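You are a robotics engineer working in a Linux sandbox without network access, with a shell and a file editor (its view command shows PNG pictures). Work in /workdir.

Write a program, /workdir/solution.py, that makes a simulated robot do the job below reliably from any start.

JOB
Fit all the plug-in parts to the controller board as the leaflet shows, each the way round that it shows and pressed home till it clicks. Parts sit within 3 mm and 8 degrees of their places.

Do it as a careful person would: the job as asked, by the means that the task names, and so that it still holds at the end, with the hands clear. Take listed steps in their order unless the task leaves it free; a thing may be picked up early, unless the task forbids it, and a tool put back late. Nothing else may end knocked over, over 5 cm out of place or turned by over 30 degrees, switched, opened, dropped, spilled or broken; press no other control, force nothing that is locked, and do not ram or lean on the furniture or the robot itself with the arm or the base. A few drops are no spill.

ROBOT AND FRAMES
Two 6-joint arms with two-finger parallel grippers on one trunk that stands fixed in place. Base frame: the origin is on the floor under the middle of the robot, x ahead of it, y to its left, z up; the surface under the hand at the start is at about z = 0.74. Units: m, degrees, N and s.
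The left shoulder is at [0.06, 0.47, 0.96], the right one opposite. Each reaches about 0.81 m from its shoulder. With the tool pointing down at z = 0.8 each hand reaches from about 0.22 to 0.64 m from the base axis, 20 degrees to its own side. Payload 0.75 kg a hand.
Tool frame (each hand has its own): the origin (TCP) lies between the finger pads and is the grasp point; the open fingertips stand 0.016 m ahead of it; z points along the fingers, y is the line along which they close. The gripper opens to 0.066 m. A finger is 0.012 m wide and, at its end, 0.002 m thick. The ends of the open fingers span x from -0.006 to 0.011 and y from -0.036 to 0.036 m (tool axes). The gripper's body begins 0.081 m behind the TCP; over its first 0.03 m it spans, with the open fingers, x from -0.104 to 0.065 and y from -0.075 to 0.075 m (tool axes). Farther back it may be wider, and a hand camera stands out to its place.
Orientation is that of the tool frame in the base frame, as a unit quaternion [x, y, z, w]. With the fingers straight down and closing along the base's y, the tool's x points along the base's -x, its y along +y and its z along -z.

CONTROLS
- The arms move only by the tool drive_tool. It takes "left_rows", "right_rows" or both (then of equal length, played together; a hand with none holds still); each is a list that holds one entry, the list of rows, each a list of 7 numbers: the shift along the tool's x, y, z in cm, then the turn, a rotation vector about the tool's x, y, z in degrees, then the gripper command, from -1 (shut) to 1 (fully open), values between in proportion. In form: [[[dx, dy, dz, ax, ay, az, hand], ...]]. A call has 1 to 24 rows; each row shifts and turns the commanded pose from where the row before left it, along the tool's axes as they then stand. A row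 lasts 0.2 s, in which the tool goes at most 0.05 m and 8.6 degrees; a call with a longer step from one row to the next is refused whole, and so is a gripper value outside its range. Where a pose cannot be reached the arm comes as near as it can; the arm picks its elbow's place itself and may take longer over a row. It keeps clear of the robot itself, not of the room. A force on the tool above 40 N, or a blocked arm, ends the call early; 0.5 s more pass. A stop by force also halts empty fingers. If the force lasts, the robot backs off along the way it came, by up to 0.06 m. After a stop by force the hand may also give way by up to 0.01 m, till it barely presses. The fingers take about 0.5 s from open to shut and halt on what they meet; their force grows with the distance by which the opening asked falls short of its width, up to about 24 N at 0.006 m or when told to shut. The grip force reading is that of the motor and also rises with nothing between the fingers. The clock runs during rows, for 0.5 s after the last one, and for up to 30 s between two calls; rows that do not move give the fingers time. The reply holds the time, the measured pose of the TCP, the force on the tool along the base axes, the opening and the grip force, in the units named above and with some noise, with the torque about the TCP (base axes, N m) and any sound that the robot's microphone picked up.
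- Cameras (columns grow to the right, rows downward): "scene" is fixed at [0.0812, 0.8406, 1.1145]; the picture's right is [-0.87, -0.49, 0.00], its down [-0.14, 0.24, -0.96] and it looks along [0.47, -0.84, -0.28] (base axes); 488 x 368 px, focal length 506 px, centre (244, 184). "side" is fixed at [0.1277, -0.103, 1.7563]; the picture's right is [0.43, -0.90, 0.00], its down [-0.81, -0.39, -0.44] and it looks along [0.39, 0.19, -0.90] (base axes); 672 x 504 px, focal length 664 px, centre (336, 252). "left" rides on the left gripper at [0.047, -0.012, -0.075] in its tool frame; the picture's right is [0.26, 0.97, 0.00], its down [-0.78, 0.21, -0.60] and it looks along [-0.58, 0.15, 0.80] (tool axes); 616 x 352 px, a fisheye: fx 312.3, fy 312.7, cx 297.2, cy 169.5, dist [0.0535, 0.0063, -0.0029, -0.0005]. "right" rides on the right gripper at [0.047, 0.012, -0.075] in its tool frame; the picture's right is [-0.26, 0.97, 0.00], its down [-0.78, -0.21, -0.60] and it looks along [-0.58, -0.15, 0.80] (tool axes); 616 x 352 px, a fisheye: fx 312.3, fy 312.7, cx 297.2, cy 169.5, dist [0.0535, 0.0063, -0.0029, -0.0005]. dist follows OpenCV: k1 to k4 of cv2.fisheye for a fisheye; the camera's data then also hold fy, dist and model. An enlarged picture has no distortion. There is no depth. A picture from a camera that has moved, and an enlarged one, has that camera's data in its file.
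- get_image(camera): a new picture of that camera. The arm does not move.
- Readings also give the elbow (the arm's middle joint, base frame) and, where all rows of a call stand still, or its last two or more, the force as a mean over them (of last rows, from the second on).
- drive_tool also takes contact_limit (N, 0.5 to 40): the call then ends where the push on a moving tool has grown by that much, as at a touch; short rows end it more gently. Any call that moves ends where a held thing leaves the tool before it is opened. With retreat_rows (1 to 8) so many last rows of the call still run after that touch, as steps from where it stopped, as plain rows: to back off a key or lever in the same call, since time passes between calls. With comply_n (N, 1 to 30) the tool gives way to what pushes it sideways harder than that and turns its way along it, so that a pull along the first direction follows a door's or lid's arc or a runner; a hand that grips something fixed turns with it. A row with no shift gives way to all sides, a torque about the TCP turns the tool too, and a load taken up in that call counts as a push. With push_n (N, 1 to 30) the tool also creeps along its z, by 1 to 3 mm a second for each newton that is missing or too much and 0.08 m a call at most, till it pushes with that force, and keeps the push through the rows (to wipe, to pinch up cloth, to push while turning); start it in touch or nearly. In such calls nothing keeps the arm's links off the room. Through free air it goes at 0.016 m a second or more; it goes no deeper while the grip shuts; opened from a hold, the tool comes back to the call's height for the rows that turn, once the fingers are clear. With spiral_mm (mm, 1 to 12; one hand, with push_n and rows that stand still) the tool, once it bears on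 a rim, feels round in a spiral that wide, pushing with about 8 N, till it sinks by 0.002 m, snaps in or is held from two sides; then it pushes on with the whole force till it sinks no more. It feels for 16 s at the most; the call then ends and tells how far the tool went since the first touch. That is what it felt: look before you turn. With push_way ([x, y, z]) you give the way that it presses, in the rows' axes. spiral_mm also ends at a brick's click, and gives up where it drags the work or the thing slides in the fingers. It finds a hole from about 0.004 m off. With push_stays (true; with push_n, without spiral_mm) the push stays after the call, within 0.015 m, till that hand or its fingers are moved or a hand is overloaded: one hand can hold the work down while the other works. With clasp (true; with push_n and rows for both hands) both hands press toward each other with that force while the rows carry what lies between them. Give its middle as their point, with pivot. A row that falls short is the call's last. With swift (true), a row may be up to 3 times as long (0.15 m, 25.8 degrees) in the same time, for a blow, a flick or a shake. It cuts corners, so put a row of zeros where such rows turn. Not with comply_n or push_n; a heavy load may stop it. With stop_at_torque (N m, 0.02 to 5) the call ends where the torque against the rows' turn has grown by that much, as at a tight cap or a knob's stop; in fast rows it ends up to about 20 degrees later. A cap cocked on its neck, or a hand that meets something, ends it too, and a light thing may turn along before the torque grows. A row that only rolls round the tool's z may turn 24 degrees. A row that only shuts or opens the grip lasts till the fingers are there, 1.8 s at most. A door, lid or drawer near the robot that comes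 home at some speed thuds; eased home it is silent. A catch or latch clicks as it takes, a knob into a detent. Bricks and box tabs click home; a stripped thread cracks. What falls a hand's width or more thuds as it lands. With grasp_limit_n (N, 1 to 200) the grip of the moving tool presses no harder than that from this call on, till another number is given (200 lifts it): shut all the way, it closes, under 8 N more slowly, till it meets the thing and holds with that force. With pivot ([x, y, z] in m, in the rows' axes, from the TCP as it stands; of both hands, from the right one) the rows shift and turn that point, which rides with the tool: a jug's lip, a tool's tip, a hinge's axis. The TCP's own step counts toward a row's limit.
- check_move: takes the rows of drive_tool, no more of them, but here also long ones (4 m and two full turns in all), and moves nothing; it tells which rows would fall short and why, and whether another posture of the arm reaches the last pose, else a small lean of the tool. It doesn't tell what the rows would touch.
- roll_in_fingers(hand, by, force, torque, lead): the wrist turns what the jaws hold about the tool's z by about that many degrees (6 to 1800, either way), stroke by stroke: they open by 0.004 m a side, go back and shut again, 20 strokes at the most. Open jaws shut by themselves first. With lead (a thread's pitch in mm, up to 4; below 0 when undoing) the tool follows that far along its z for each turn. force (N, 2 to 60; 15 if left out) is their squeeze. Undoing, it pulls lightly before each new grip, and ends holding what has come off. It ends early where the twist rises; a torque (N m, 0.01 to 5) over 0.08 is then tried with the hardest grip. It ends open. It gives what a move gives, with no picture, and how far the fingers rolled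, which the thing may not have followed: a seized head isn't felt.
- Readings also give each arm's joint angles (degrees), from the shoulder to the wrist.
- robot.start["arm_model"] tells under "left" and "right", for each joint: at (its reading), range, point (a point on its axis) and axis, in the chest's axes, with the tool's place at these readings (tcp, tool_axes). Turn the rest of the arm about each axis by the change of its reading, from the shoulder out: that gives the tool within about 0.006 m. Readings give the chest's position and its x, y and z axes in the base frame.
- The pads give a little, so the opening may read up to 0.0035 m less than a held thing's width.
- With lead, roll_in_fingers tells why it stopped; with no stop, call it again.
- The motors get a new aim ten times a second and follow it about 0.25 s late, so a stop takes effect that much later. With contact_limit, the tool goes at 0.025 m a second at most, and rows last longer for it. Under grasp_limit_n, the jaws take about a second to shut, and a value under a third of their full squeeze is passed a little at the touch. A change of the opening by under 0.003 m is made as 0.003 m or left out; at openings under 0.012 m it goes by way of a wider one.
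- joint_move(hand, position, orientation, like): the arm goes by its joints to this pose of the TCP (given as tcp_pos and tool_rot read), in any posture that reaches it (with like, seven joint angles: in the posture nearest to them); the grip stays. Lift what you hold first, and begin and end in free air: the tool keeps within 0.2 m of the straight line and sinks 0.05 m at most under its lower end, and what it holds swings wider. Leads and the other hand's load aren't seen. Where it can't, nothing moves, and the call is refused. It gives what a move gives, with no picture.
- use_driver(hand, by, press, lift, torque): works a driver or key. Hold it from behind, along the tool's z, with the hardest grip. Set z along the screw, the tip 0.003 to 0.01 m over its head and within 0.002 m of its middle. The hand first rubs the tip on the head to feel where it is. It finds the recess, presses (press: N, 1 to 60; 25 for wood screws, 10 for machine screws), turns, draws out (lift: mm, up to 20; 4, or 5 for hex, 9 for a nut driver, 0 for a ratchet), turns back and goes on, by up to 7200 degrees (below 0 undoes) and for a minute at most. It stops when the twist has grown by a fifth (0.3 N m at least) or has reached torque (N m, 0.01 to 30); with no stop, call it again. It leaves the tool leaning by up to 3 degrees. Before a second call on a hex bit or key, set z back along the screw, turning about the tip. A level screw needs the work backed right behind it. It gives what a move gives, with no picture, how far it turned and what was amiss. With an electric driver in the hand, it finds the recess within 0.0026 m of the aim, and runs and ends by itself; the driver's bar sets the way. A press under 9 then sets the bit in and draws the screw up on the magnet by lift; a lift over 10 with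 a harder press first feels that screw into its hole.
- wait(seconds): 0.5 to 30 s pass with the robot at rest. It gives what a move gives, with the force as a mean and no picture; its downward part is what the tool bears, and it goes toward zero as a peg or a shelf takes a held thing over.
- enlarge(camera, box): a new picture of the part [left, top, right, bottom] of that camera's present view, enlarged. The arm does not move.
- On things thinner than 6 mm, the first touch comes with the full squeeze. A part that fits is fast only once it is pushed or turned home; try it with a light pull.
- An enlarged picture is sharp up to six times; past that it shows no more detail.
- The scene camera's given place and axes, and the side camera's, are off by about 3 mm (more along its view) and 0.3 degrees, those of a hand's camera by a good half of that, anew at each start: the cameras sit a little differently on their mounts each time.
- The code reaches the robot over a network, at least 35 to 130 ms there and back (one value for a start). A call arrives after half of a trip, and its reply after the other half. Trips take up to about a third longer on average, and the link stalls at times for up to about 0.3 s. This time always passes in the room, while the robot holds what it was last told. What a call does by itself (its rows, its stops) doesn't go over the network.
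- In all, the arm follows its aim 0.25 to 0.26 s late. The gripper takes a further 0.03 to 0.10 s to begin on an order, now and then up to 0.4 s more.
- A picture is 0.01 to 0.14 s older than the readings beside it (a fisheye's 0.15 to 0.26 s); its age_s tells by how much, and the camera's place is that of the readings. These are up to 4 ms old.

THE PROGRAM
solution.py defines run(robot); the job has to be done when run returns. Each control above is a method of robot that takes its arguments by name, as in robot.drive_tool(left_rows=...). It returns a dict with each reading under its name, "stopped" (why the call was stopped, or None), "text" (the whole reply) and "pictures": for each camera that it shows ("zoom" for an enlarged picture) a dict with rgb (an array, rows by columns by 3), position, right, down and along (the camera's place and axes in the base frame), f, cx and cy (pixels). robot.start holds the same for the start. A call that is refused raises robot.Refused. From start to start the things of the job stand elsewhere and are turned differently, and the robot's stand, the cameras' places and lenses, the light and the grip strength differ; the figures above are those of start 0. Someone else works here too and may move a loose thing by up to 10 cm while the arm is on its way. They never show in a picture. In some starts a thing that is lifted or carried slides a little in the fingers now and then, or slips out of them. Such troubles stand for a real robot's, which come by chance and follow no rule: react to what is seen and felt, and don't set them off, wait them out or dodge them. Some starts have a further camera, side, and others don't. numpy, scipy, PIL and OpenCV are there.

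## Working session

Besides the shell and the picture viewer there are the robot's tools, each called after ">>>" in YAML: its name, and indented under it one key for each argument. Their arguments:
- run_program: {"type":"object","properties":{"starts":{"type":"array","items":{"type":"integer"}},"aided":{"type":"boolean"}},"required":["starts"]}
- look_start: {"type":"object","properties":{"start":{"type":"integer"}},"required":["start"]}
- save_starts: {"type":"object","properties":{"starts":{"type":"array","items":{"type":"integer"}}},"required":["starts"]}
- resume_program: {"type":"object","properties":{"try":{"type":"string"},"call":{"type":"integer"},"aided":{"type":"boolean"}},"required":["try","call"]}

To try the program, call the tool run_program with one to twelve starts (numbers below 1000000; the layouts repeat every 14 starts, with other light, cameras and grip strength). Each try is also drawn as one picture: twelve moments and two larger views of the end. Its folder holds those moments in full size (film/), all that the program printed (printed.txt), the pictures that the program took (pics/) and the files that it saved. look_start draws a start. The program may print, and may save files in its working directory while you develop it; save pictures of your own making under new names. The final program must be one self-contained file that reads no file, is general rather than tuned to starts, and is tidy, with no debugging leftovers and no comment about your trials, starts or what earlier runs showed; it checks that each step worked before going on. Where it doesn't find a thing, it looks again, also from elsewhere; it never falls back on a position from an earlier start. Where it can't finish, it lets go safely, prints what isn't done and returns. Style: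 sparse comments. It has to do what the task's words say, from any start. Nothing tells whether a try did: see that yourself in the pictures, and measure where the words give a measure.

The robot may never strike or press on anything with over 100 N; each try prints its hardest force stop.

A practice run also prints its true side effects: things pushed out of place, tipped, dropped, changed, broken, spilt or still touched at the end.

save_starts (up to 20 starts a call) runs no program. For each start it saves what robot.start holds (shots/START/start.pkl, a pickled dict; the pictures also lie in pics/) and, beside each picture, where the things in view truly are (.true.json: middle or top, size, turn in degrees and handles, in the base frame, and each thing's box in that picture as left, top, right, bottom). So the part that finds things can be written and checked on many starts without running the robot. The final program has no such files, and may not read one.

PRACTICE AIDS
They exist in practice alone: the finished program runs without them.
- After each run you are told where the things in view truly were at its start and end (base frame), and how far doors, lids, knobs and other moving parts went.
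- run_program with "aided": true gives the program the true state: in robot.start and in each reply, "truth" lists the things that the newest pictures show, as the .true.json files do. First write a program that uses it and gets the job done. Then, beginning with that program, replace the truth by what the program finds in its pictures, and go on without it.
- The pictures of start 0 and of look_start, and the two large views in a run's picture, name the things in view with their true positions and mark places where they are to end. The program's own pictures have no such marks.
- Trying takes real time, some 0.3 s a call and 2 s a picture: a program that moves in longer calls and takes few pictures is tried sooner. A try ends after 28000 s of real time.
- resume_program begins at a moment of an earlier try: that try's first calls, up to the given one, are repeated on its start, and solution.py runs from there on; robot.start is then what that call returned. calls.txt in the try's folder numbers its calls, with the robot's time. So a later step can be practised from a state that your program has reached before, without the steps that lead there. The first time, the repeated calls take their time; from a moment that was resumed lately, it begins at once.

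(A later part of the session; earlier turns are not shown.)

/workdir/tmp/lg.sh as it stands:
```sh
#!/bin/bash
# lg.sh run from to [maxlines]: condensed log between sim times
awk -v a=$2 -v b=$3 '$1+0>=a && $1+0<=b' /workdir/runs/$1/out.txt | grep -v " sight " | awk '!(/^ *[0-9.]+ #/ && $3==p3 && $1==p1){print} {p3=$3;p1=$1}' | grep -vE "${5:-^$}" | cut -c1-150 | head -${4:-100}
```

```bash
cd /workdir; cat src/job.py; cat exp/devlog.py; cat mk.sh mks.sh
```

```text
# ---------------------------------------------------------------- the job

class Job(Workplace):
    PATIENCE = 14

    def __init__(self, robot):
        super().__init__(robot)
        self.place = self.route = None
        self.holder = self.held = self.span = None
        self.strikes, self.luck = 0, np.random.default_rng(0)

    @property
    def shape(self):
        return SHAPES[self.place.kind]

    @property
    def part(self):
        return self.holder.pose @ self.held

    def tool_for(self, pose, rise=0.0):
        return shifted(pose @ inv(self.held), rise * Z)

    def hold(self, arm, pose):
        self.holder, self.held = arm, inv(arm.pose) @ pose
        arm.load = apply(self.held, self.shape.hull)

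    def let_go(self, arm, opening):
        arm.work_jaws(opening)
        arm.load = arm.load[:0]
        if arm is self.holder:
            self.holder = None

    def close_on(self, arm, pose, width):
        arm.work_jaws(0)
        arm.play([arm.aim])
        note('grip', width * 1e3, arm.width * 1e3)
        if not -0.0045 < arm.width - width < 0.003 or arm.width < 0.001:
            arm.work_jaws(opened(width))
            raise Setback('the fingers did not close on it')
        self.hold(arm, arm.pose @ squared_up(self.place.kind, inv(arm.pose) @ pose))
        self.span, self.strikes = width, 0

    def see_held(self, views, others=()):
        """Measure how the part lies in the fingers; False if the pictures don't tell."""
        seen = locate_held(views, self.place.kind, self.holder.pose, self.held, self.hands() + list(others))
        pose = self.place.nearest(seen.pose, self.part)
        trace('held', views, [(self.shape, pose)], seen.edges, seen.score, int(seen.evidence), rel(self.part, pose), 'w', self.holder.width * 1e3, prior=self.part, part=self.place.kind, hands=[(a.pose, a.width, a.side) for a in self.arms], board=self.cal.board, holder=self.arms.index(self.holder), filled=[k for k, p in enumerate(self.places) if p.filled])
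        if seen.score > 0.4:
            self.hold(self.holder, pose)
        return seen.score > 0.4

    def glance(self):
        return self.see_held([self.holder.look(apply(self.part, self.shape.middle), 0.034)])

    def whims(self):
        """After failures, other grasps get their chance."""
        groups = self.route.grasps.group
        return self.luck.random(groups.max() + 1)[groups] * min(self.place.failures, 4) * 0.6

    def choose_pick(self, seen, shadow):
        """The arm, the part's turn, the grasp and the jaws' width for the cheapest way from where the part lies to its place."""
        route, g, turns, whims, options = self.route, self.route.grasps, self.place.turns, self.whims(), []
        for wary, thorough, enough in ((True, False, 3), (False, False, 3.5), (True, True, 5), (False, True, np.inf)):
            heights = self.with_board(self.chart.heights(wary, shadow))
            if 'fuse' in seen.kind and seen.pose[2, 2] > 0.9 and seen.middle[2] < MAT_TOP + 0.02:
                heights.add_shape(SHAPES['stand'], shifted(seen.pose, -0.002 * Z))
            for arm in self.arms:
                costs = route.costs(arm, seen.pose @ turns, g.tools, opened(g.width), heights)
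                cost, i = route.first_grasp(arm, costs.min(0) + whims, thorough)
                options.append((cost + 1.5 * (not wary), arm, turns[costs[:, i].argmin()], g.tools[i], g.width[i]))
            best = min(options, key=lambda o: o[0])
            note('pick', *['%s %.1f' % (o[1].name, o[0]) for o in options[-2:]])
            if best[0] < enough + 0.5 * self.place.failures:
                return best[1:]
        raise Setback('no way to take it')

    def pick(self, seen):
        shadow = self.chart.shadow(seen)
        arm, turn, grasp, width = self.choose_pick(seen, shadow)
        seen.pose = seen.pose @ turn
        tool = seen.pose @ grasp
        up = unit(Z - tool[2, 1] * tool[:3, 1])
        note('grasp', arm.name, width * 1e3, 'tilt', np.arccos(-tool[2, 2]) / RAD, 'in part', np.arccos(-grasp[2, 2]) / RAD, 'up', f1(seen.pose[2, :3]), 'q', f1(arm.chain.ik(tool) / RAD))
        self.hints = [seen.middle]
        arm.set_jaws(opened(width, 0.022))
        self.go_alone(arm, shifted(tool, 0.04 * Z - 0.01 * tool[:3, 2]))
        arm.line(shifted(tool, 0.024 * up), 0.01, 2)
        view = arm.look(seen.middle, 0.04)
        again = Sighting([view], seen.kind, seen.pose, across(seen.middle - view.eye, 0.002, 0.15), self.hands() + seen.others).refined()
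        trace('hover', view, [(self.shape, again.pose)], again.edges, again.score, rel(seen.pose, again.pose))
        if again.score < 0.55 * seen.score and self.place.failures % 3 < 2:
            raise Setback('it is no longer there')
        pose = self.place.nearest(again.pose, seen.pose) if again.score > 0.55 * seen.score else seen.pose
        tool = pose @ grasp
        arm.set_jaws(opened(width))
        arm.line(shifted(tool, 0.014 * up), 0.005, 2)
        arm.line(shifted(tool, 0.0007 * up), 0.004, 2)
        miss = arm.settle(tool, 0.001)
        note('settled', miss * 1e3, rel(tool, arm.pose))
        if miss > 0.003:
            raise Setback('the fingers did not get to it')
        self.close_on(arm, pose, width)
        arm.line(shifted(arm.pose, 0.045 * Z), 0.008, 2)
        if arm.pose[2, 3] < tool[2, 3] + 0.015 or not self.glance():
            arm.line(tool, 0.008, 2)
            self.let_go(arm, opened(width))
            raise Setback('it did not come up as it should')
        self.chart.merit[shadow], self.hints = 0, []
        self.take_stock()

    def hand_over(self, pose, grasp, width):
        giver, taker = self.holder, self.other(self.holder)
        self.go_alone(giver, pose)
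        giver.settle(pose, 0.003, 1)
        expected = self.part
        taker.set_jaws(opened(width))
        self.travel(taker, taker.chain.ik(expected @ grasp @ frame(None, -0.06 * Z)))
        taker.line(expected @ grasp @ frame(None, -0.028 * Z), 0.01, 2)
        views = [arm.look(apply(expected, self.shape.middle), 0.04) for arm in (giver, taker)]
        if not self.see_held(views):
            raise Setback('it cannot be made out in the fingers')
        part, (off, turned) = self.part, gap(expected, self.part)
        if off > 0.006 or turned > 12 * RAD:
            taker.line(taker.pose @ frame(None, -0.04 * Z))
            return
        middle = apply(part, self.shape.middle)
        again = Sighting(views[1:], self.place.kind, part, across(middle - views[1].eye, 0.001, 0.15), self.hands(), (1, 1, 0), 400)
        note('offer', again.score, rel(part, again.pose))
        part = again.pose if again.score > 0.5 else part
        taker.line(part @ grasp @ frame(None, -0.01 * Z), 0.005, 1)
        taker.line(part @ grasp, 0.004, 2)
        miss = taker.settle(part @ grasp, 0.001)
        note('settled', miss * 1e3, rel(part @ grasp, taker.pose))
        giver_opening = opened(self.span, 0.006)
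        self.close_on(taker, part, width)
        self.let_go(giver, giver_opening)
        giver.line(giver.pose @ frame(None, -0.06 * Z), 0.008)
        self.park(giver)
        taker.play([taker.aim])
        self.glance()

    def bring(self):
        """Take the held part on toward its place: into it, into the other hand, or to a stop on the table."""
        route, place = self.route, self.place
        for passes in range(5):
            state = self.holder, self.held, self.span
            direct, turn = route.seat_for(*state)
            direct -= place.regrips
            note('direct', self.holder.name, direct)
            if direct > 3.5:
                (stop, pose), (over, plan) = route.stop_for(*state), route.handover(*state, self.whims())
                note('stop', stop, 'across', over)
                if over < min(direct, stop) and passes < 3:
                    self.hand_over(*plan)
                    continue
                if stop < direct or direct == np.inf:
                    place.regrips += 1
                    return self.put_down(pose if stop < np.inf else None)
            if self.insert(self.seat(place) @ turn):
                return
        raise Setback('it does not lie well in the fingers')

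    def post_watcher(self):
        """Bring the free hand's camera to where it sees the held part across the holder's line of sight."""
        point = apply(self.part, self.shape.middle)
        own, others = unit(point - apply(self.holder.pose, self.holder.eye)), self.fixtures()
        others = [(hand_shape(self.span, self.holder.side), self.holder.pose)] + others[:1] + \
            [(shape, T) for shape, T in others[1:] if np.linalg.norm(T[:3, 3] - point) < 0.07]
        pts = apply(self.part, self.shape.middle + np.stack(combinations(*np.outer(self.shape.size, [-0.5, 0, 0.5])), 1))

        def ray_cost(rays):
            bins, index = np.unique(np.round(rays * 6), axis=0, return_inverse=True)
            hidden = np.array([1 - in_sight(point - 0.18 * unit(ray), pts, others).mean() for ray in bins])
            return 6 * hidden[index.ravel()] + 5 * (rays @ own) ** 2 + ((np.arcsin(-rays[:, 2]) / RAD - 40) / 25) ** 2

        self.take_viewpoint(self.other(self.holder), point, 0.15, ray_cost)

    def gauge(self):
        """Measure the held part against the board, with both cameras."""
        point = apply(self.part, self.shape.middle * [1, 1, 0]) - 0.004 * Z
        views = [arm.look(point, 0.047) for arm in (self.holder, self.other(self.holder))]
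        self.tie(views, self.hands() + self.fixtures()[1:] + [(self.shape, self.part)])
        if not self.see_held(views, self.fixtures()):
            raise Setback('it cannot be made out in the fingers')

    def lie(self, pose):
        """How a part lies to its seat: its foot's distance from the seat's upright, its height, tilt and turn (degrees)."""
        T = inv(self.seat(self.place))
        T = self.place.nearest(T @ pose, np.eye(4))
        turn = rotvec(T) / RAD
        return np.hypot(*T[:2, 3]), T[2, 3], np.hypot(*turn[:2]), abs(turn[2])

    def has_entered(self, pose):
        off, height, tilt, turn = self.lie(pose)
        highest = height + np.sin(tilt * RAD) * 0.4 * self.shape.size[:2].max()
        return off < 0.0014 and highest < max(self.place.depth - 0.0008, 0.003) and tilt < 9 and turn < 5

    def land(self, seat, aside, bias):
        """Set the part on the socket's rim and drag it outward under a light push; gives the push, if it sank or stands true."""
        arm, depth = self.holder, self.place.depth
        above = shifted(self.tool_for(seat, depth + 0.0017), aside)
        arm.come_down(above, (above @ self.held)[:3, 3], bias)
        press = Press(arm, self.part[:3, 3], seat[:3, 3])
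        press.bias = press.ways[0] * (press.ways[0] @ bias[:3])
        for k in range(5):
            press.step(7, aside, 0.5 * (k > 0))
            outward, sideways, _ = press.ways @ press.off(aside)
            if press.clicked or press.miss[2] < depth - 0.0022 or press.miss[2] < depth + 0.0016 and np.hypot(outward, sideways) < 0.00048:
                return press
            if press.stopped or abs(sideways) > 0.0006 or outward > 0.0006:
                break
        arm.ease()
        return None

    def drive_in(self, seat, aside, firm):
        """Bring the part's foot into the socket and push it home; True if it clicked."""
        bias = np.zeros(6)
        press = next(filter(None, (self.land(seat, aside, bias) for _ in range(4))), None)
        if press is None:
            return False
        for force in (11, 15, 19, 23, 27, 30):
            caught = force > firm and press.miss[2] > max(self.place.depth - 0.0021, 0.0028)
            if press.clicked or press.stopped or press.miss[2] < -0.002 or caught:
                break
            press.step(force, aside * (force < 15))
        self.holder.ease()
        return press.clicked

    def insert(self, seat):
        """Put the held part into its socket and let go. False if it turns out to lie otherwise in the fingers than planned."""
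        arm, place = self.holder, self.place
        self.go_alone(arm, self.tool_for(seat, place.depth + 0.04))
        note('insert', arm.name, 'tilt', np.arccos(-arm.pose[2, 2]) / RAD, 'q', f1(arm.chain.ik(seat @ inv(self.held)) / RAD))
        arm.line(self.tool_for(seat, place.depth + 0.013), 0.01, 2)
        self.post_watcher()
        for attempt in range(4):
            before = self.held
            self.gauge()
            off, turned = gap(before, self.held)
            if turned > 40 * RAD or not self.route.fits(arm, seat, self.held, self.span):
                arm.line(shifted(arm.pose, 0.03 * Z))
                return False
            if off < 0.004 and turned < 8 * RAD:
                tries = min(attempt + place.failures, 2)
                place.clicked = self.drive_in(seat, self.luck.normal(0, 0.0002 * tries, 3) * (X + Y), 15 + 2 * tries)
                if not place.clicked:
                    self.gauge()
                note('after', place.clicked, rel(seat, self.part))
                if place.clicked or self.has_entered(self.part):
                    return self.release()
                arm.line(shifted(arm.pose, 0.008 * Z), 0.004, 0)
            arm.line(self.tool_for(seat, place.depth + 0.01), 0.005, 2)
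        raise Setback('it does not go in')

    def release(self):
        arm, place = self.holder, self.place
        self.let_go(arm, opened(self.span, 0.005))
        place.filled, place.pokes = True, 0
        arm.line(shifted(arm.pose, 0.035 * Z), 0.008, 2)
        self.take_stock()
        if place.clicked:
            view = self.other(arm).look(apply(self.seat(place), self.shape.middle), 0.047)
            self.register(view, self.hands() + self.fixtures()[1:])
            place.done = self.sits(place, view)
        self.park(self.other(arm))
        return True

    def sits(self, place, view):
        """Whether the picture shows the part at its seat."""
        seat = shifted(self.seat(place), 0.0004 * Z)
        seen = Sighting([view], place.kind, seat, across(seat[:3, 3] - view.eye, 0.001, 0.3), self.hands() + self.fixtures(place), (2, 1, 0), 300)
        trace('sits', view, [(SHAPES[place.kind], seen.pose)], seen.edges, seen.score, rel(seat, seen.pose))
        return seen.edges > 0.35 and gap(seat, seen.pose)[0] < 0.0015

    def examine(self):
        """A sighting of the part that was left at the place, from three sides, if it is there."""
        place, seat = self.place, self.seat(self.place)
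        point, others = apply(seat, self.shape.middle), self.fixtures(place)
        views = self.look_aslant(point, 30 * place.pokes) + [self.look_at(point, 0.14, 0.05, 10)]
        self.tie(views, self.fixtures()[1:])
        seen = best_of([Sighting(views, place.kind, shifted(seat, h * Z), loose(0.002, 6), others) for h in (0, 0.003, 0.006)], 2)
        trace('examine', views, [(self.shape, seen.pose)], seen.edges, seen.score, rel(seat, seen.pose))
        return seen if seen.score > 0.55 else self.identify(views, place.kind, point + 0.003 * Z, others)

    def poke(self, seen):
        """Press the part home with the shut fingertips."""
        top, home = apply(self.place.nearest(seen.pose, self.seat(self.place)), self.place.top), apply(self.seat(self.place), self.place.top)
        arm, tool = pressing_pose(self.arms, home, self.heights)
        note('poke', arm.name, 'tilt', np.arccos(-tool[2, 2]) / RAD, 'q', f1(arm.chain.ik(tool) / RAD))
        start = shifted(tool, top - home + 0.004 * Z)
        arm.set_jaws(0)
        self.go_alone(arm, shifted(start, 0.03 * Z))
        arm.line(start, 0.008, 2)
        arm.settle(start, 0.001, 2)
        press = Press(arm, apply(arm.pose @ inv(tool), home), home)
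        press.step(7, (top - home) * (X + Y), 0)
        for force in (11, 15, 19, 23, 27, 30, 33, 36, 50)[:7 + self.place.pokes]:
            if press.clicked or press.stopped or np.linalg.norm(press.off()) > 0.006:
                break
            press.step(force)
        arm.ease()
        arm.line(shifted(arm.pose, 0.035 * Z), 0.01)
        self.place.clicked |= press.clicked
        self.place.pokes += 1

    def finish(self):
        """See to a part that was left at its place: press it home, or take it up again."""
        place, seen = self.place, self.examine()
        if seen:
            off, height, tilt, turn = self.lie(seen.pose)
            near = max(off, abs(height)) / 0.001, max(tilt, turn) / 3
            if place.clicked and max(near) < 2.6 or place.pokes > 2 and max(near) < 1.2:
                place.done = True
                return
            if self.has_entered(seen.pose) and place.pokes < 3:
                self.poke(seen)
                return
        place.filled = place.clicked = False
        place.failures += 1
        place.trouble = 'it did not stay straight in its socket'
        self.take_stock()
        self.route = Route(self.arms, place, self.cal.board, self.heights)
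        if seen:
            self.pick(seen)
        else:
            self.search_board(place.kind)

    def free_spot(self):
        """A pose for the held part on a free spot of the mat, whichever way up."""
        arm, hull = self.holder, apply(self.held, self.shape.hull)
        x, y, aside, tilt, roll = combinations(np.arange(-0.09, 0.06, 0.03), np.arange(0.05, 0.33, 0.03) * arm.side,
                                               np.arange(-90, 91, 45) * RAD, np.arange(0, 50, 15) * RAD, np.arange(0, 360, 45) * RAD)
        axes, spots = pointing(aside - 0.5 * arm.side, tilt, roll), apply(self.chart.mat, np.stack([x, y, 0 * x], 1))
        lowest = (axes[:, 2] @ np.concatenate([hull, finger_points(0.04) + 0.002 * Z]).T).min(1)
        tools = frame(axes, spots - np.outer(lowest, Z))
        cost = pose_costs(arm, tools, opened(self.span), self.heights) - 2 * (axes @ self.held[:3, 2])[:, 2]
        return tools[np.argmin(cost + 100 * (self.heights.at(spots, 30) - MAT_TOP))] @ self.held

    def put_down(self, pose=None):
        arm, pose = self.holder, self.free_spot() if pose is None else pose
        self.go_alone(arm, self.tool_for(pose, 0.035))
        before = self.held
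        if self.glance() and gap(before, self.held)[1] > 10 * RAD:
            pose = self.free_spot()
            self.go_alone(arm, self.tool_for(pose, 0.035))
        arm.line(self.tool_for(pose, 0.006), 0.008, 2)
        arm.line(self.tool_for(pose, -0.0015), 0.002, 2)
        note('down', rel(pose, self.part))
        arm.ease()
        if self.part[2, 3] > pose[2, 3] + 0.01:
            raise Setback('it could not be put down')
        self.hints = [apply(self.part, self.shape.middle)]
        self.let_go(arm, opened(self.span))
        arm.line(shifted(arm.pose, 0.04 * Z), 0.008)

    def recover(self):
        """After a setback: take the push off, get clear, and look for the part if it has left the fingers."""
        fell = None
        self.strikes += 1
        for arm in sorted(self.arms, key=lambda arm: arm is self.holder):
            arm.ease()
            if arm is self.holder and arm.width < 0.4 * self.span:
                fell = np.r_[self.part[:2, 3], MAT_TOP]
                self.let_go(arm, opened(self.span))
            if np.abs(arm.q - arm.home).max() > 8 * RAD:
                way = -arm.pose[:3, 2] if self.holder is self.other(arm) else Z
                arm.play(arm.straight(arm.pose, shifted(arm.pose, 0.05 * way), 0.008))
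        self.park(self.came_last)
        if self.board_lost:
            self.check_board()
        if fell is not None:
            note('FELL', f1(fell * 1e3))
            self.scan(fell)
            self.take_stock()
            if np.linalg.norm(fell - self.cal.board[:3, 3]) < 0.22:
                self.search_board(self.place.kind)

    def advance(self):
        if self.place.filled:
            return self.finish()
        self.route = Route(self.arms, self.place, self.cal.board, self.heights)
        if self.holder is None:
            self.pick(self.find(self.place.kind))
        if self.strikes > 1:
            return self.put_down()
        return self.bring()

    def fill(self, place):
        self.place, self.hints, shaken = place, [], False
        place.failures = place.regrips = 0
        while not place.done and place.failures + place.regrips < self.PATIENCE:
            try:
                if shaken:
                    self.recover()
                shaken = False
                self.advance()
            except Setback as trouble:
                note('SETBACK', trouble)
                place.trouble, shaken = str(trouble), True
                place.failures += self.PATIENCE if isinstance(trouble, Missing) else 1
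        if shaken:
            self.recover()
        if self.holder:
            self.put_down()

    def review(self):
        """Look the board over once more; a part that isn't seen at its seat no longer counts as done."""
        unseen = [place for place in self.places if place.done]
        for turn in (-40, 40):
            for x in (-0.065, 0, 0.065):
                point = apply(self.cal.board, [x, 0.005, 0.03])
                if any(abs(place.seat[0, 3] - x) < 0.035 for place in unseen):
                    view = self.look_at(point, 0.18, 0.08, 20, turn)
                    if self.register(view, self.fixtures()[1:]):
                        unseen = [place for place in unseen if abs(place.seat[0, 3] - x) > 0.05 or not self.sits(place, view)]
        for place in unseen:
            note('UNSEEN', self.places.index(place), place.kind)
            place.done = False

    def fill_all(self):
        for place in self.places:
            if not place.done and (place.under is None or place.under.done):
                note('=====', place.kind, 'cpu', time.process_time(), 'MB', MB())
                self.fill(place)

    def work(self):
        self.get_bearings()
        self.fill_all()
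        self.review()
        self.fill_all()
        for arm in self.arms:
            self.park(arm)


def run(robot):
    job = Job(robot)
    try:
        job.work()
    except Setback as trouble:
        print('Stopped:', trouble)
    for place in job.places:
        if not place.done:
            print('Not done: %s (%s)' % (place.kind, place.trouble))


import pickle, time, traceback, os
np.set_printoptions(precision=2, suppress=True, linewidth=200)
LOG, OUT, NOW = [], open('out.txt', 'w', buffering=1), [0.0]
NAME = {id(BOARD): 'board', **{id(s): k for k, s in SHAPES.items()}}
f1 = lambda a: ' '.join('%.1f' % x for x in a)
def out(*a): OUT.write('%6.1f ' % NOW[0] + ' '.join('%.2f' % x if isinstance(x, (float, np.floating)) else str(x) for x in a) + '\n')
def rel(S, T): D = inv(S) @ T; return f1(np.concatenate([D[:3, 3] * 1e3, rotvec(D) / RAD]))
def dump(d):
    with open('log.pk', 'ab') as f: pickle.dump(d, f)
def trace(tag, view, items=(), *notes, **more):
    NOW.append(0); out('#%d' % (len(NOW) - 2), tag, view.arm.name, *notes)
    rgb = view.raw
    dump(dict(kind='pic', tag=tag, jpg=cv2.imencode('.jpg', rgb, [1, 95])[1], f=view.f, c=view.centre, pose=view.pose.copy(), tool=view.arm.pose,
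              width=view.arm.width, arm=view.arm.name, items=[(NAME.get(id(s)), T) for s, T in items], t=NOW[0], notes=notes, **more))
_read = Arm.read
def _r(s, reply):
    _read(s, reply); NOW[0] = reply['time']
    if reply.get('stopped') or reply.get('heard'): out('!!', s.name, reply.get('heard'), (reply.get('stopped') or '')[:150])
    extra = ' | '.join(l for l in reply['text'].split('\n') if l and 'joints allow' not in l and not l.startswith(('time', 'left_', 'right_', 'chest', 'heard', 'truth')))
    if extra and not reply.get('stopped') and extra[:25] not in TEXTS[-1:]: TEXTS.append(extra[:25]); out('TEXT', s.name, extra[:300])
TEXTS = []
Arm.read = _r
_vinit = View.__init__
def _v(s, rgb, *a): _vinit(s, rgb, *a); s.raw = rgb
View.__init__ = _v
note = out
def _radial(s, v):
    o = unit((s.goal - s.arm.chain.shoulder) * (X + Y)); return np.array([o, np.cross(Z, o), Z]) @ np.array(v) * 1e3
Press.radial = _radial
_trace = trace
def trace(tag, views, *a, **k):
    for v in views if isinstance(views, list) else [views]: _trace(tag, v, *a, **k)
import resource
MB = lambda: resource.getrusage(resource.RUSAGE_SELF).ru_maxrss // 1024
_run = run
def run(robot):
    try: _run(robot)
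    except Exception: out(traceback.format_exc()); print(traceback.format_exc()[-600:])
    out('END cpu', time.process_time(), 'MB', MB())
Job.PATIENCE = 6
WALL, T0, LIMIT = {}, time.time(), 150 * 60
class Overtime(BaseException): pass
_call = Arm.call
def _c(s, control, **k):
    if time.time() - T0 > LIMIT: raise Overtime()
    t, t0 = time.time(), NOW[0]
    r = _call(s, control, **k)
    w = WALL.setdefault(control, [0, 0.0]); w[0] += 1; w[1] += time.time() - t
    return r
Arm.call = _c
_survey = Workplace.survey
def _s(s, *a):
    p = getattr(s, 'place', None)
    if p is not None:
        p.surveys = getattr(p, 'surveys', 0) + 1
        if p.surveys > 1: raise Missing('dev: not found')
    out('SURVEY'); _survey(s, *a)
Workplace.survey = _s
_fill = Job.fill
def _f(s, place):
    t, w = NOW[0], time.time()
    place.rounds = getattr(place, 'rounds', 0) + 1
    if place.rounds > 1 and not place.filled: return
    _fill(s, place)
    out('RESULT', s.places.index(place), place.kind, 'done' if place.done else 'FAILED ' + place.trouble, 'clicked', place.clicked, 'fail', place.failures, 'regrip', place.regrips, 'pokes', place.pokes, 'sim', int(NOW[0] - t), 'wall', int(time.time() - w))
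Job.fill = _f
_run2 = run
def run(robot):
    try: _run2(robot)
    except Overtime: out('OVERTIME')
    out('WALL', int(time.time() - T0), {k: (n, int(t)) for k, (n, t) in WALL.items()})
#!/bin/bash
cd /workdir; cat src/base.py src/vision.py src/models.py src/search.py src/hand.py src/arm.py src/plan.py src/table.py src/work.py src/job.py "$@" > /workdir/solution.py && python3 -m py_compile /workdir/solution.py
#!/bin/bash
# mks.sh "[indexes]" [extra]: dev build that fits only these places
cd /workdir; printf "$(cat exp/some.py)\n" "$1" > tmp/some.py; shift; ./mk.sh exp/devlog.py tmp/some.py "$@"
```

```bash
cd /workdir; cat tmp/sm.sh tmp/l2.sh; ls; ls -d runs/031* 2>/dev/null || ls -d */031*; tmp/sm.sh 031 | cut -c1-170 | head -150
```

```text
#!/bin/bash
# sm.sh NNN: summary per start
for r in /workdir/runs/$1_*; do echo "== ${r##*/} $(grep -E '^ *[0-9.]+ (WALL|END)' $r/out.txt | cut -c8-48 | tr '\n' ' ')"
awk '/SETBACK/{sub(/.*SETBACK /,""); s=s "," substr($0,1,22)} /RESULT/{k=$3; d=($0~/ done /)?"":"FAIL "; match($0,/regrip [0-9]+/); rg=substr($0,RSTART+7,RLENGTH-7); match($0,/pokes [0-9]+/); pk=substr($0,RSTART+6,RLENGTH-6); match($0,/sim [0-9]+/); sm=substr($0,RSTART+4,RLENGTH-4); c=($0~/clicked True/)?"":"nc "; if (d!=""||s!="") printf("\n  %s@%d %s%s%ss r%s p%s%s\n",k,$1,d,c,sm,rg,pk,s); else printf("%s:%s%s%s%s ",k,c,sm,rg>0?"r"rg:"",pk>0?"p"pk:""); s=""} /FELL|thud|Traceback|OVERTIME|UNSEEN/{s=s "," $2 $3 $4} END{print s}' $r/out.txt | grep -v '^$' | cut -c1-${2:-230}; done
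#!/bin/bash
# l2.sh run from to [max] [exclude]
/workdir/tmp/lg.sh $1 $2 $3 100000 "  down|view|slip|stops so far: [0-9]+$|${5:-^$}" | sed -E 's/ to [-0-9. ]+bias/ b/; s/ rot [-0-9. ]+sh/ sh/; s/ up [-0-9. ]+q/ q/; s/ w [0-9.]+$//; s/-0\.0/0/g; s/ 0\.0/ 0/g; s/^ *([0-9]+)\.[0-9]/\1/' | awk '{$1=$1};1' | cut -c1-135 | head -${4:-80}
__pycache__
dev.py
exp
lint.py
mk.sh
mks.sh
mont.py
pics
runs
shots
solution.py
src
start0
sub.py
tmp
runs/031_start295
runs/031_start298
runs/031_start300
runs/031_start301
runs/031_start303
runs/031_start305
== 031_start295 END cpu 405.30 MB 528 WALL 8499 {'joint_move': (4, 4), 'drive_t 
0:118 1:138p1 2:171r1 3:420r1p1 4:165 5:261p1 6:185p1 
  7@1946 286s r0 p0,joint_move was refused,joint_move was refused
8:149r1 9:147p1 
  10@2880 FAIL nc 637s r0 p1,it does not go in,FELL616.5-55.5,no way to take it,no way to take it,dev: not found
11:108 
  12@3219 FAIL nc 229s r0 p0,no way to take it,no way to take it,no way to take it,no way to take it,no way to take it,no way to take it
13:83 14:163r1 
  15@3977 FAIL nc 510s r6 p0
  16@4162 FAIL nc 185s r3 p0,it could not be put do,it could not be put do,it could not be put do
17:96 
== 031_start298 WALL 9001 {'joint_move': (14, 11), 'drive 
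  0@824 FAIL nc 642s r2 p0,no straight way for th,the left arm was stopp,FELL652.60.2,the fingers did not ge,the left arm was stopp,FELL661.32.0
1:89 2:234r1 3:144r1 
  5@1996 FAIL nc 703s r3 p0,the fingers did not ge,it does not go in,the fingers did not cl
  6@2428 431s r1 p0,the fingers did not ge,the fingers did not ge
7:164p1 
  8@2989 396s r2 p0,the board is not seen 
9:191r1 
  10@3605 424s r0 p1,it does not go in
11:271 12:194 
  13@4710 FAIL nc 639s r3 p0,the fingers did not ge,the right arm was stop,FELL659.6-35.6,no way to take it
  14@5039 328s r3 p0,it could not be put do,it could not be put do
,OVERTIME
== 031_start300 END cpu 134.32 MB 473 WALL 5146 {'joint_move': (4, 3), 'drive_t 
0:115 1:100 2:91 3:71 4:298 
  5@1034 151s r0 p0,it is no longer there,it is no longer there
,it did not come up as ,it does not go in,it does not go in,it could not be put do,it could not be put do
== 031_start301 END cpu 502.46 MB 524 WALL 7523 {'joint_move': (3, 2), 'drive_t 
0:98 1:97 2:86 3:97 4:232 5:262 
  6@1571 FAIL nc 513s r0 p0,dev: not found
  7@2044 FAIL nc 473s r0 p0,dev: not found
  8@2290 246s r1 p0,the fingers did not ge
  9@2665 FAIL nc 375s r0 p0,dev: not found
10:201r1 
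  11@3226 FAIL nc 359s r0 p0,no way to take it,the fingers did not ge,the fingers did not ge,the fingers did not ge,the fingers did not ge,the fingers did not ge
  12@3418 FAIL nc 191s r0 p0,no way to take it,no way to take it,no way to take it,no way to take it,no way to take it,no way to take it
13:78 14:76 
  15@3818 244s r1 p0,the fingers did not cl
  16@4489 FAIL nc 670s r6 p0
  17@4916 FAIL nc 427s r0 p0,it is no longer there,no way to take it,dev: not found
== 031_start303 END cpu 480.86 MB 557 WALL 8069 {'joint_move': (9, 8), 'drive_t 
0:88 1:148r1 2:208r1 3:183r1 
  4@1355 FAIL nc 555s r3 p0,no straight way for th
5:162 6:136 7:95 
  8@2235 486s r2 p0,the board is not seen ,the board is not seen ,it could not be put do
9:204 10:215p1 11:184 12:112 
  13@3783 FAIL nc 832s r4 p0,joint_move was refused,the left arm was stopp,FELL490.2184.4
14:138r1 
  15@4325 FAIL nc 403s r2 p0,the left arm was stopp,FELL575.4-22.3,no way to take it,no way to take it,no way to take it
  16@4526 FAIL nc 200s r0 p0,no way to take it,no way to take it,no way to take it,no way to take it,no way to take it,no way to take it
17:149r1 
== 031_start305 WALL 9001 {'joint_move': (2, 2), 'drive_t 
  0@1264 FAIL nc 1033s r1 p0,dev: not found
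1:86 2:106 3:454 5:95 6:136 7:381p1 8:141 9:137 
  10@3495 FAIL nc 690s r2 p0,the fingers did not ge,the fingers did not ge,the fingers did not ge,the board is not seen 
  11@4240 FAIL nc 745s r3 p0,the fingers did not cl,the fingers did not cl,the fingers did not cl
  12@5120 FAIL nc 879s r4 p0,no straight way for th,it does not go in
  13@5387 266s r2 p0,it could not be put do,it could not be put do
,OVERTIME
```

```bash
cd /workdir; tmp/l2.sh runs/031_start301 2866 3226 50
```

```text
(no output)
```

```bash
cd /workdir; tmp/l2.sh runs/031_start301 3818 4200 70 'sight|survey|step'
```

```text
awk: fatal: cannot open file `/workdir/runs/runs/031_start301/out.txt' for reading: No such file or directory
```

```bash
cd /workdir; cat tmp/lg.sh; tmp/l2.sh 031_start301 2866 3226 36
```

```text
#!/bin/bash
# lg.sh run from to [maxlines]: condensed log between sim times
awk -v a=$2 -v b=$3 '$1+0>=a && $1+0<=b' /workdir/runs/$1/out.txt | grep -v " sight " | awk '!(/^ *[0-9.]+ #/ && $3==p3 && $1==p1){print} {p3=$3;p1=$1}' | grep -vE "${5:-^$}" | cut -c1-150 | head -${4:-100}
2866 RESULT 10 red fuse done clicked True fail 0 regrip 1 pokes 0 sim 201 wall 334
2866 ===== blue fuse cpu 272.42 MB 503
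2866 SURVEY
2875 #355 survey left
2878 #356 survey left
2880 #357 survey left
2883 #358 survey left
2885 #359 survey left
2887 #360 survey left
2889 #361 survey left
2892 #362 survey left
2895 #363 survey left
2905 #364 survey right
2911 #365 survey right
2915 #366 survey right
2917 #367 survey right
2923 #368 survey right
2930 #369 survey right
2934 #370 survey right
2941 #371 survey right
2947 #372 survey right
2954 #373 strays left blue fuse 0.47 -2.9 -54.5 29.0 0.45 -0.8 -30.8 29.0 0.29 34.6 -16.3 29.0 0.29 74.1 -56.6 29.0 0.27 -80.3 -16.1 29
2967 #374 strays right blue fuse 0.47 -2.9 -54.5 29.0 0.45 -0.8 -30.8 29.0 0.29 34.6 -16.3 29.0 0.29 74.1 -56.6 29.0 0.27 -80.3 -16.1 2
2967 spot blue fuse 480.7 67.7 782.0 True 0.64
2984 #375 part left blue fuse 0.49 0.77 17 0
2984 pick left inf right inf
2984 pick left inf right inf
2984 pick left inf right inf
2984 pick left inf right inf
2984 SETBACK no way to take it
3000 spot blue fuse 512.0 -198.0 747.0 False 0.64
3019 #378 part right blue fuse 0.69 1.09 195 0
3019 pick left inf right inf
3019 pick left inf right 4.0
3019 grasp right 19.00 tilt 46.36 in part 44.00 q 15.3 51.4 80.2 55.5 61.4 -122.9
3029 #381 hover right 0.59 0.96 -0.3 -0.1 -0.1 0.1 0.1 -0.1
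```

```bash
cd /workdir; tmp/l2.sh 031_start301 3818 4200 60 'sight|survey|step'
```

```text
3818 RESULT 15 plug done clicked True fail 1 regrip 1 pokes 0 sim 244 wall 306
3818 ===== plug cpu 372.99 MB 517
3818 spot plug 415.0 412.0 747.0 False 0.57 06
3829 #453 part left plug 0.57 0.97 256 0
3829 pick left inf right inf
3829 pick left inf right inf
3829 pick left 6.7 right inf
3829 pick left 8.2 right inf
3829 grasp left 12.00 tilt 8.06 in part 172.00 q 6.6 30.1 109.8 1.8 48.1 6.5
3841 #456 hover left 0.56 0.96 0.3 0 0 0 0 0
3845 settled 0.98 -0.9 0.1 -0.3 0.1 -0.1 -0.1
3847 grip 12.00 10.60
3849 #457 held left 0.58 0.99 33 0.3 0 0.8 0.1 -0.8 -0.3
3849 direct left inf
3849 stop inf across 6.09
3870 #458 held left 0.52 0.88 92 -0.1 0 -0.6 -0.1 0.6 0.3
3870 offer 0.90 0 0 0 0 0 0
3875 settled 0.98 0.9 0.2 0.1 0.1 0.1 0.8
3877 grip 24.56 23.60
3891 #460 held right 0.42 0.71 45 0.2 0.2 -1.0 1.1 0.1 0.1
3891 direct right 2.34
3899 insert right tilt 44.11 q 42.9 63.0 46.3 -19.3 29.7 -152.2
3917 #461 held right 0.69 0.98 164 0.3 0.2 -0.8 -0.1 0.6 179.9
3920 direct right inf
3920 stop 7.96 across 15.93
3945 #463 held right 0.50 0.78 45 0.3 -3.1 -1.3 -9.0 1.4 -0.2
3948 down 1.3 -0.4 -0.2 -0.2 -0.3 0.3
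3953 spot plug 349.2 0.8 750.4 True 06
3977 #464 part right plug 0.51 0.88 203 0
3977 pick left 11.4 right 3.1
3977 pick left 12.9 right 4.6
3977 grasp right 24.56 tilt 43.99 in part 44.00 q 44.6 50.6 80.0 58.0 51.6 -112.0
3989 #467 hover right 0.50 0.84 -0.2 0 0.2 0 0 0
3992 settled 0.61 -0.4 -0.2 0.3 0 -0.1 -0.2
3994 grip 24.56 23.60
4000 #468 held right 0.50 0.85 79 -1.0 1.4 0.5 0.5 0.4 0.2
4000 direct right 1.53
4005 insert right tilt 43.87 q 42.9 63.4 44.9 -19.3 30.3 26.9
4022 #469 held right 0.58 0.85 100 1.8 -2.9 -2.6 -0.2 0.5 -61.5
4026 direct right inf
4026 stop 6.34 across 15.50
4026 TIGHT left -20.86 least 4.14
4049 #471 held right 0.57 0.93 51 0.7 -0.1 0 0.5 -0.9 -0.3
4052 down -4.3 -1.8 2.3 -0.1 1.2 0.6
4057 spot plug 346.9 5.7 753.8 True 06
4073 #472 part left plug 0.67 1.07 301 0
4073 pick left 5.3 right 3.1
4073 pick left 6.8 right 4.6
4073 grasp right 24.56 tilt 44.16 in part 44.00 q 69.7 44.1 96.6 -84.4 27.2 -64.8
4092 #475 hover right 0.52 0.89 -1.1 -0.7 0.1 -0.1 0 0
4100 settled 1.31 -0.4 -1.2 -0.2 0.1 0.3 -0.2
4102 grip 24.56 23.60
4108 #476 held right 0.59 0.94 79 -0.1 0.5 -0.1 -0.7 0.3 0
4108 direct right 0.30
4111 insert right tilt 44.68 q 43.1 62.7 48.3 -22.9 26.9 -150.0
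4124 #477 held right 0.71 1.01 172 0.2 0.2 -0.1 0.1 -1.0 179.9
4127 direct right inf
4127 stop 8.57 across 16.43
4158 #479 held right 0.53 0.81 48 4.4 -3.9 -3.7 -8.6 -7.4 1.3
4166 down 0.7 0 -3.1 0.3 -0.2 0.1
```

```bash
cd /workdir; cat tmp/ms.py; awk '$1>=3817 && $1<=4130' runs/031_start301/out.txt | grep '#' | cut -c1-70 | head -30; python3 tmp/ms.py 4 0.5 301:453,454,455,461,462,464,465,466,477,478,472,473
```

```text
exec(open('/workdir/dev.py').read())
import sys
# ms.py cols scale run:idx,idx run:idx ...
ims=[]
for a in sys.argv[3:]:
    r,I=a.split(':'); P=pics(r if '_' in r else '0*_start'+r) if '_' in r else pics(sorted(glob.glob('/workdir/runs/*_start'+r))[-1])
    for i in eval('np.r_['+I+']'):
        l=P[i]; v=lview(l); ims.append(label(draw(v,[(BOARD if k=='board' else SHAPES[k],T) for k,T in l['items'] if k]),'%s %d %s %s'%(r[-3:],i,l['tag'],' '.join('%.2f'%x if isinstance(x,float) else str(x) for x in l['notes'])[:36])))
sheet(ims,int(sys.argv[1]),'/workdir/tmp/a.png',float(sys.argv[2]))
3829.8 #453 part left plug 0.57 0.97 256 0
3829.8 #454 part left plug 0.57 0.97 256 0
3829.8 #455 part left plug 0.57 0.97 256 0
3841.6 #456 hover left 0.56 0.96 0.3 -0.0 -0.0 0.0 -0.0 -0.0
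3849.4 #457 held left 0.58 0.99 33 0.3 0.0 0.8 0.1 -0.8 -0.3 w 10.60
3870.3 #458 held left 0.52 0.88 92 -0.1 0.0 -0.6 -0.1 0.6 0.3 w 10.60
3870.3 #459 held right 0.52 0.88 92 -0.1 0.0 -0.6 -0.1 0.6 0.3 w 10.60
3891.5 #460 held right 0.42 0.71 45 0.2 0.2 -1.0 1.1 0.1 0.1 w 23.60
3917.8 #461 held right 0.69 0.98 164 0.3 0.2 -0.8 -0.1 0.6 179.9 w 23.
3917.8 #462 held left 0.69 0.98 164 0.3 0.2 -0.8 -0.1 0.6 179.9 w 23.6
3945.0 #463 held right 0.50 0.78 45 0.3 -3.1 -1.3 -9.0 1.4 -0.2 w 23.6
3977.6 #464 part right plug 0.51 0.88 203 0
3977.6 #465 part right plug 0.51 0.88 203 0
3977.6 #466 part left plug 0.51 0.88 203 0
3989.4 #467 hover right 0.50 0.84 -0.2 0.0 0.2 0.0 -0.0 0.0
4000.9 #468 held right 0.50 0.85 79 -1.0 1.4 0.5 0.5 0.4 0.2 w 23.60
4022.1 #469 held right 0.58 0.85 100 1.8 -2.9 -2.6 -0.2 0.5 -61.5 w 10
4022.1 #470 held left 0.58 0.85 100 1.8 -2.9 -2.6 -0.2 0.5 -61.5 w 10.
4049.0 #471 held right 0.57 0.93 51 0.7 -0.1 0.0 0.5 -0.9 -0.3 w 10.60
4073.1 #472 part left plug 0.67 1.07 301 0
4073.1 #473 part left plug 0.67 1.07 301 0
4073.1 #474 part left plug 0.67 1.07 301 0
4092.8 #475 hover right 0.52 0.89 -1.1 -0.7 0.1 -0.1 0.0 -0.0
4108.3 #476 held right 0.59 0.94 79 -0.1 0.5 -0.1 -0.7 0.3 0.0 w 23.60
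4124.9 #477 held right 0.71 1.01 172 0.2 0.2 -0.1 0.1 -1.0 179.9 w 23.
4124.9 #478 held left 0.71 1.01 172 0.2 0.2 -0.1 0.1 -1.0 179.9 w 23.6
```

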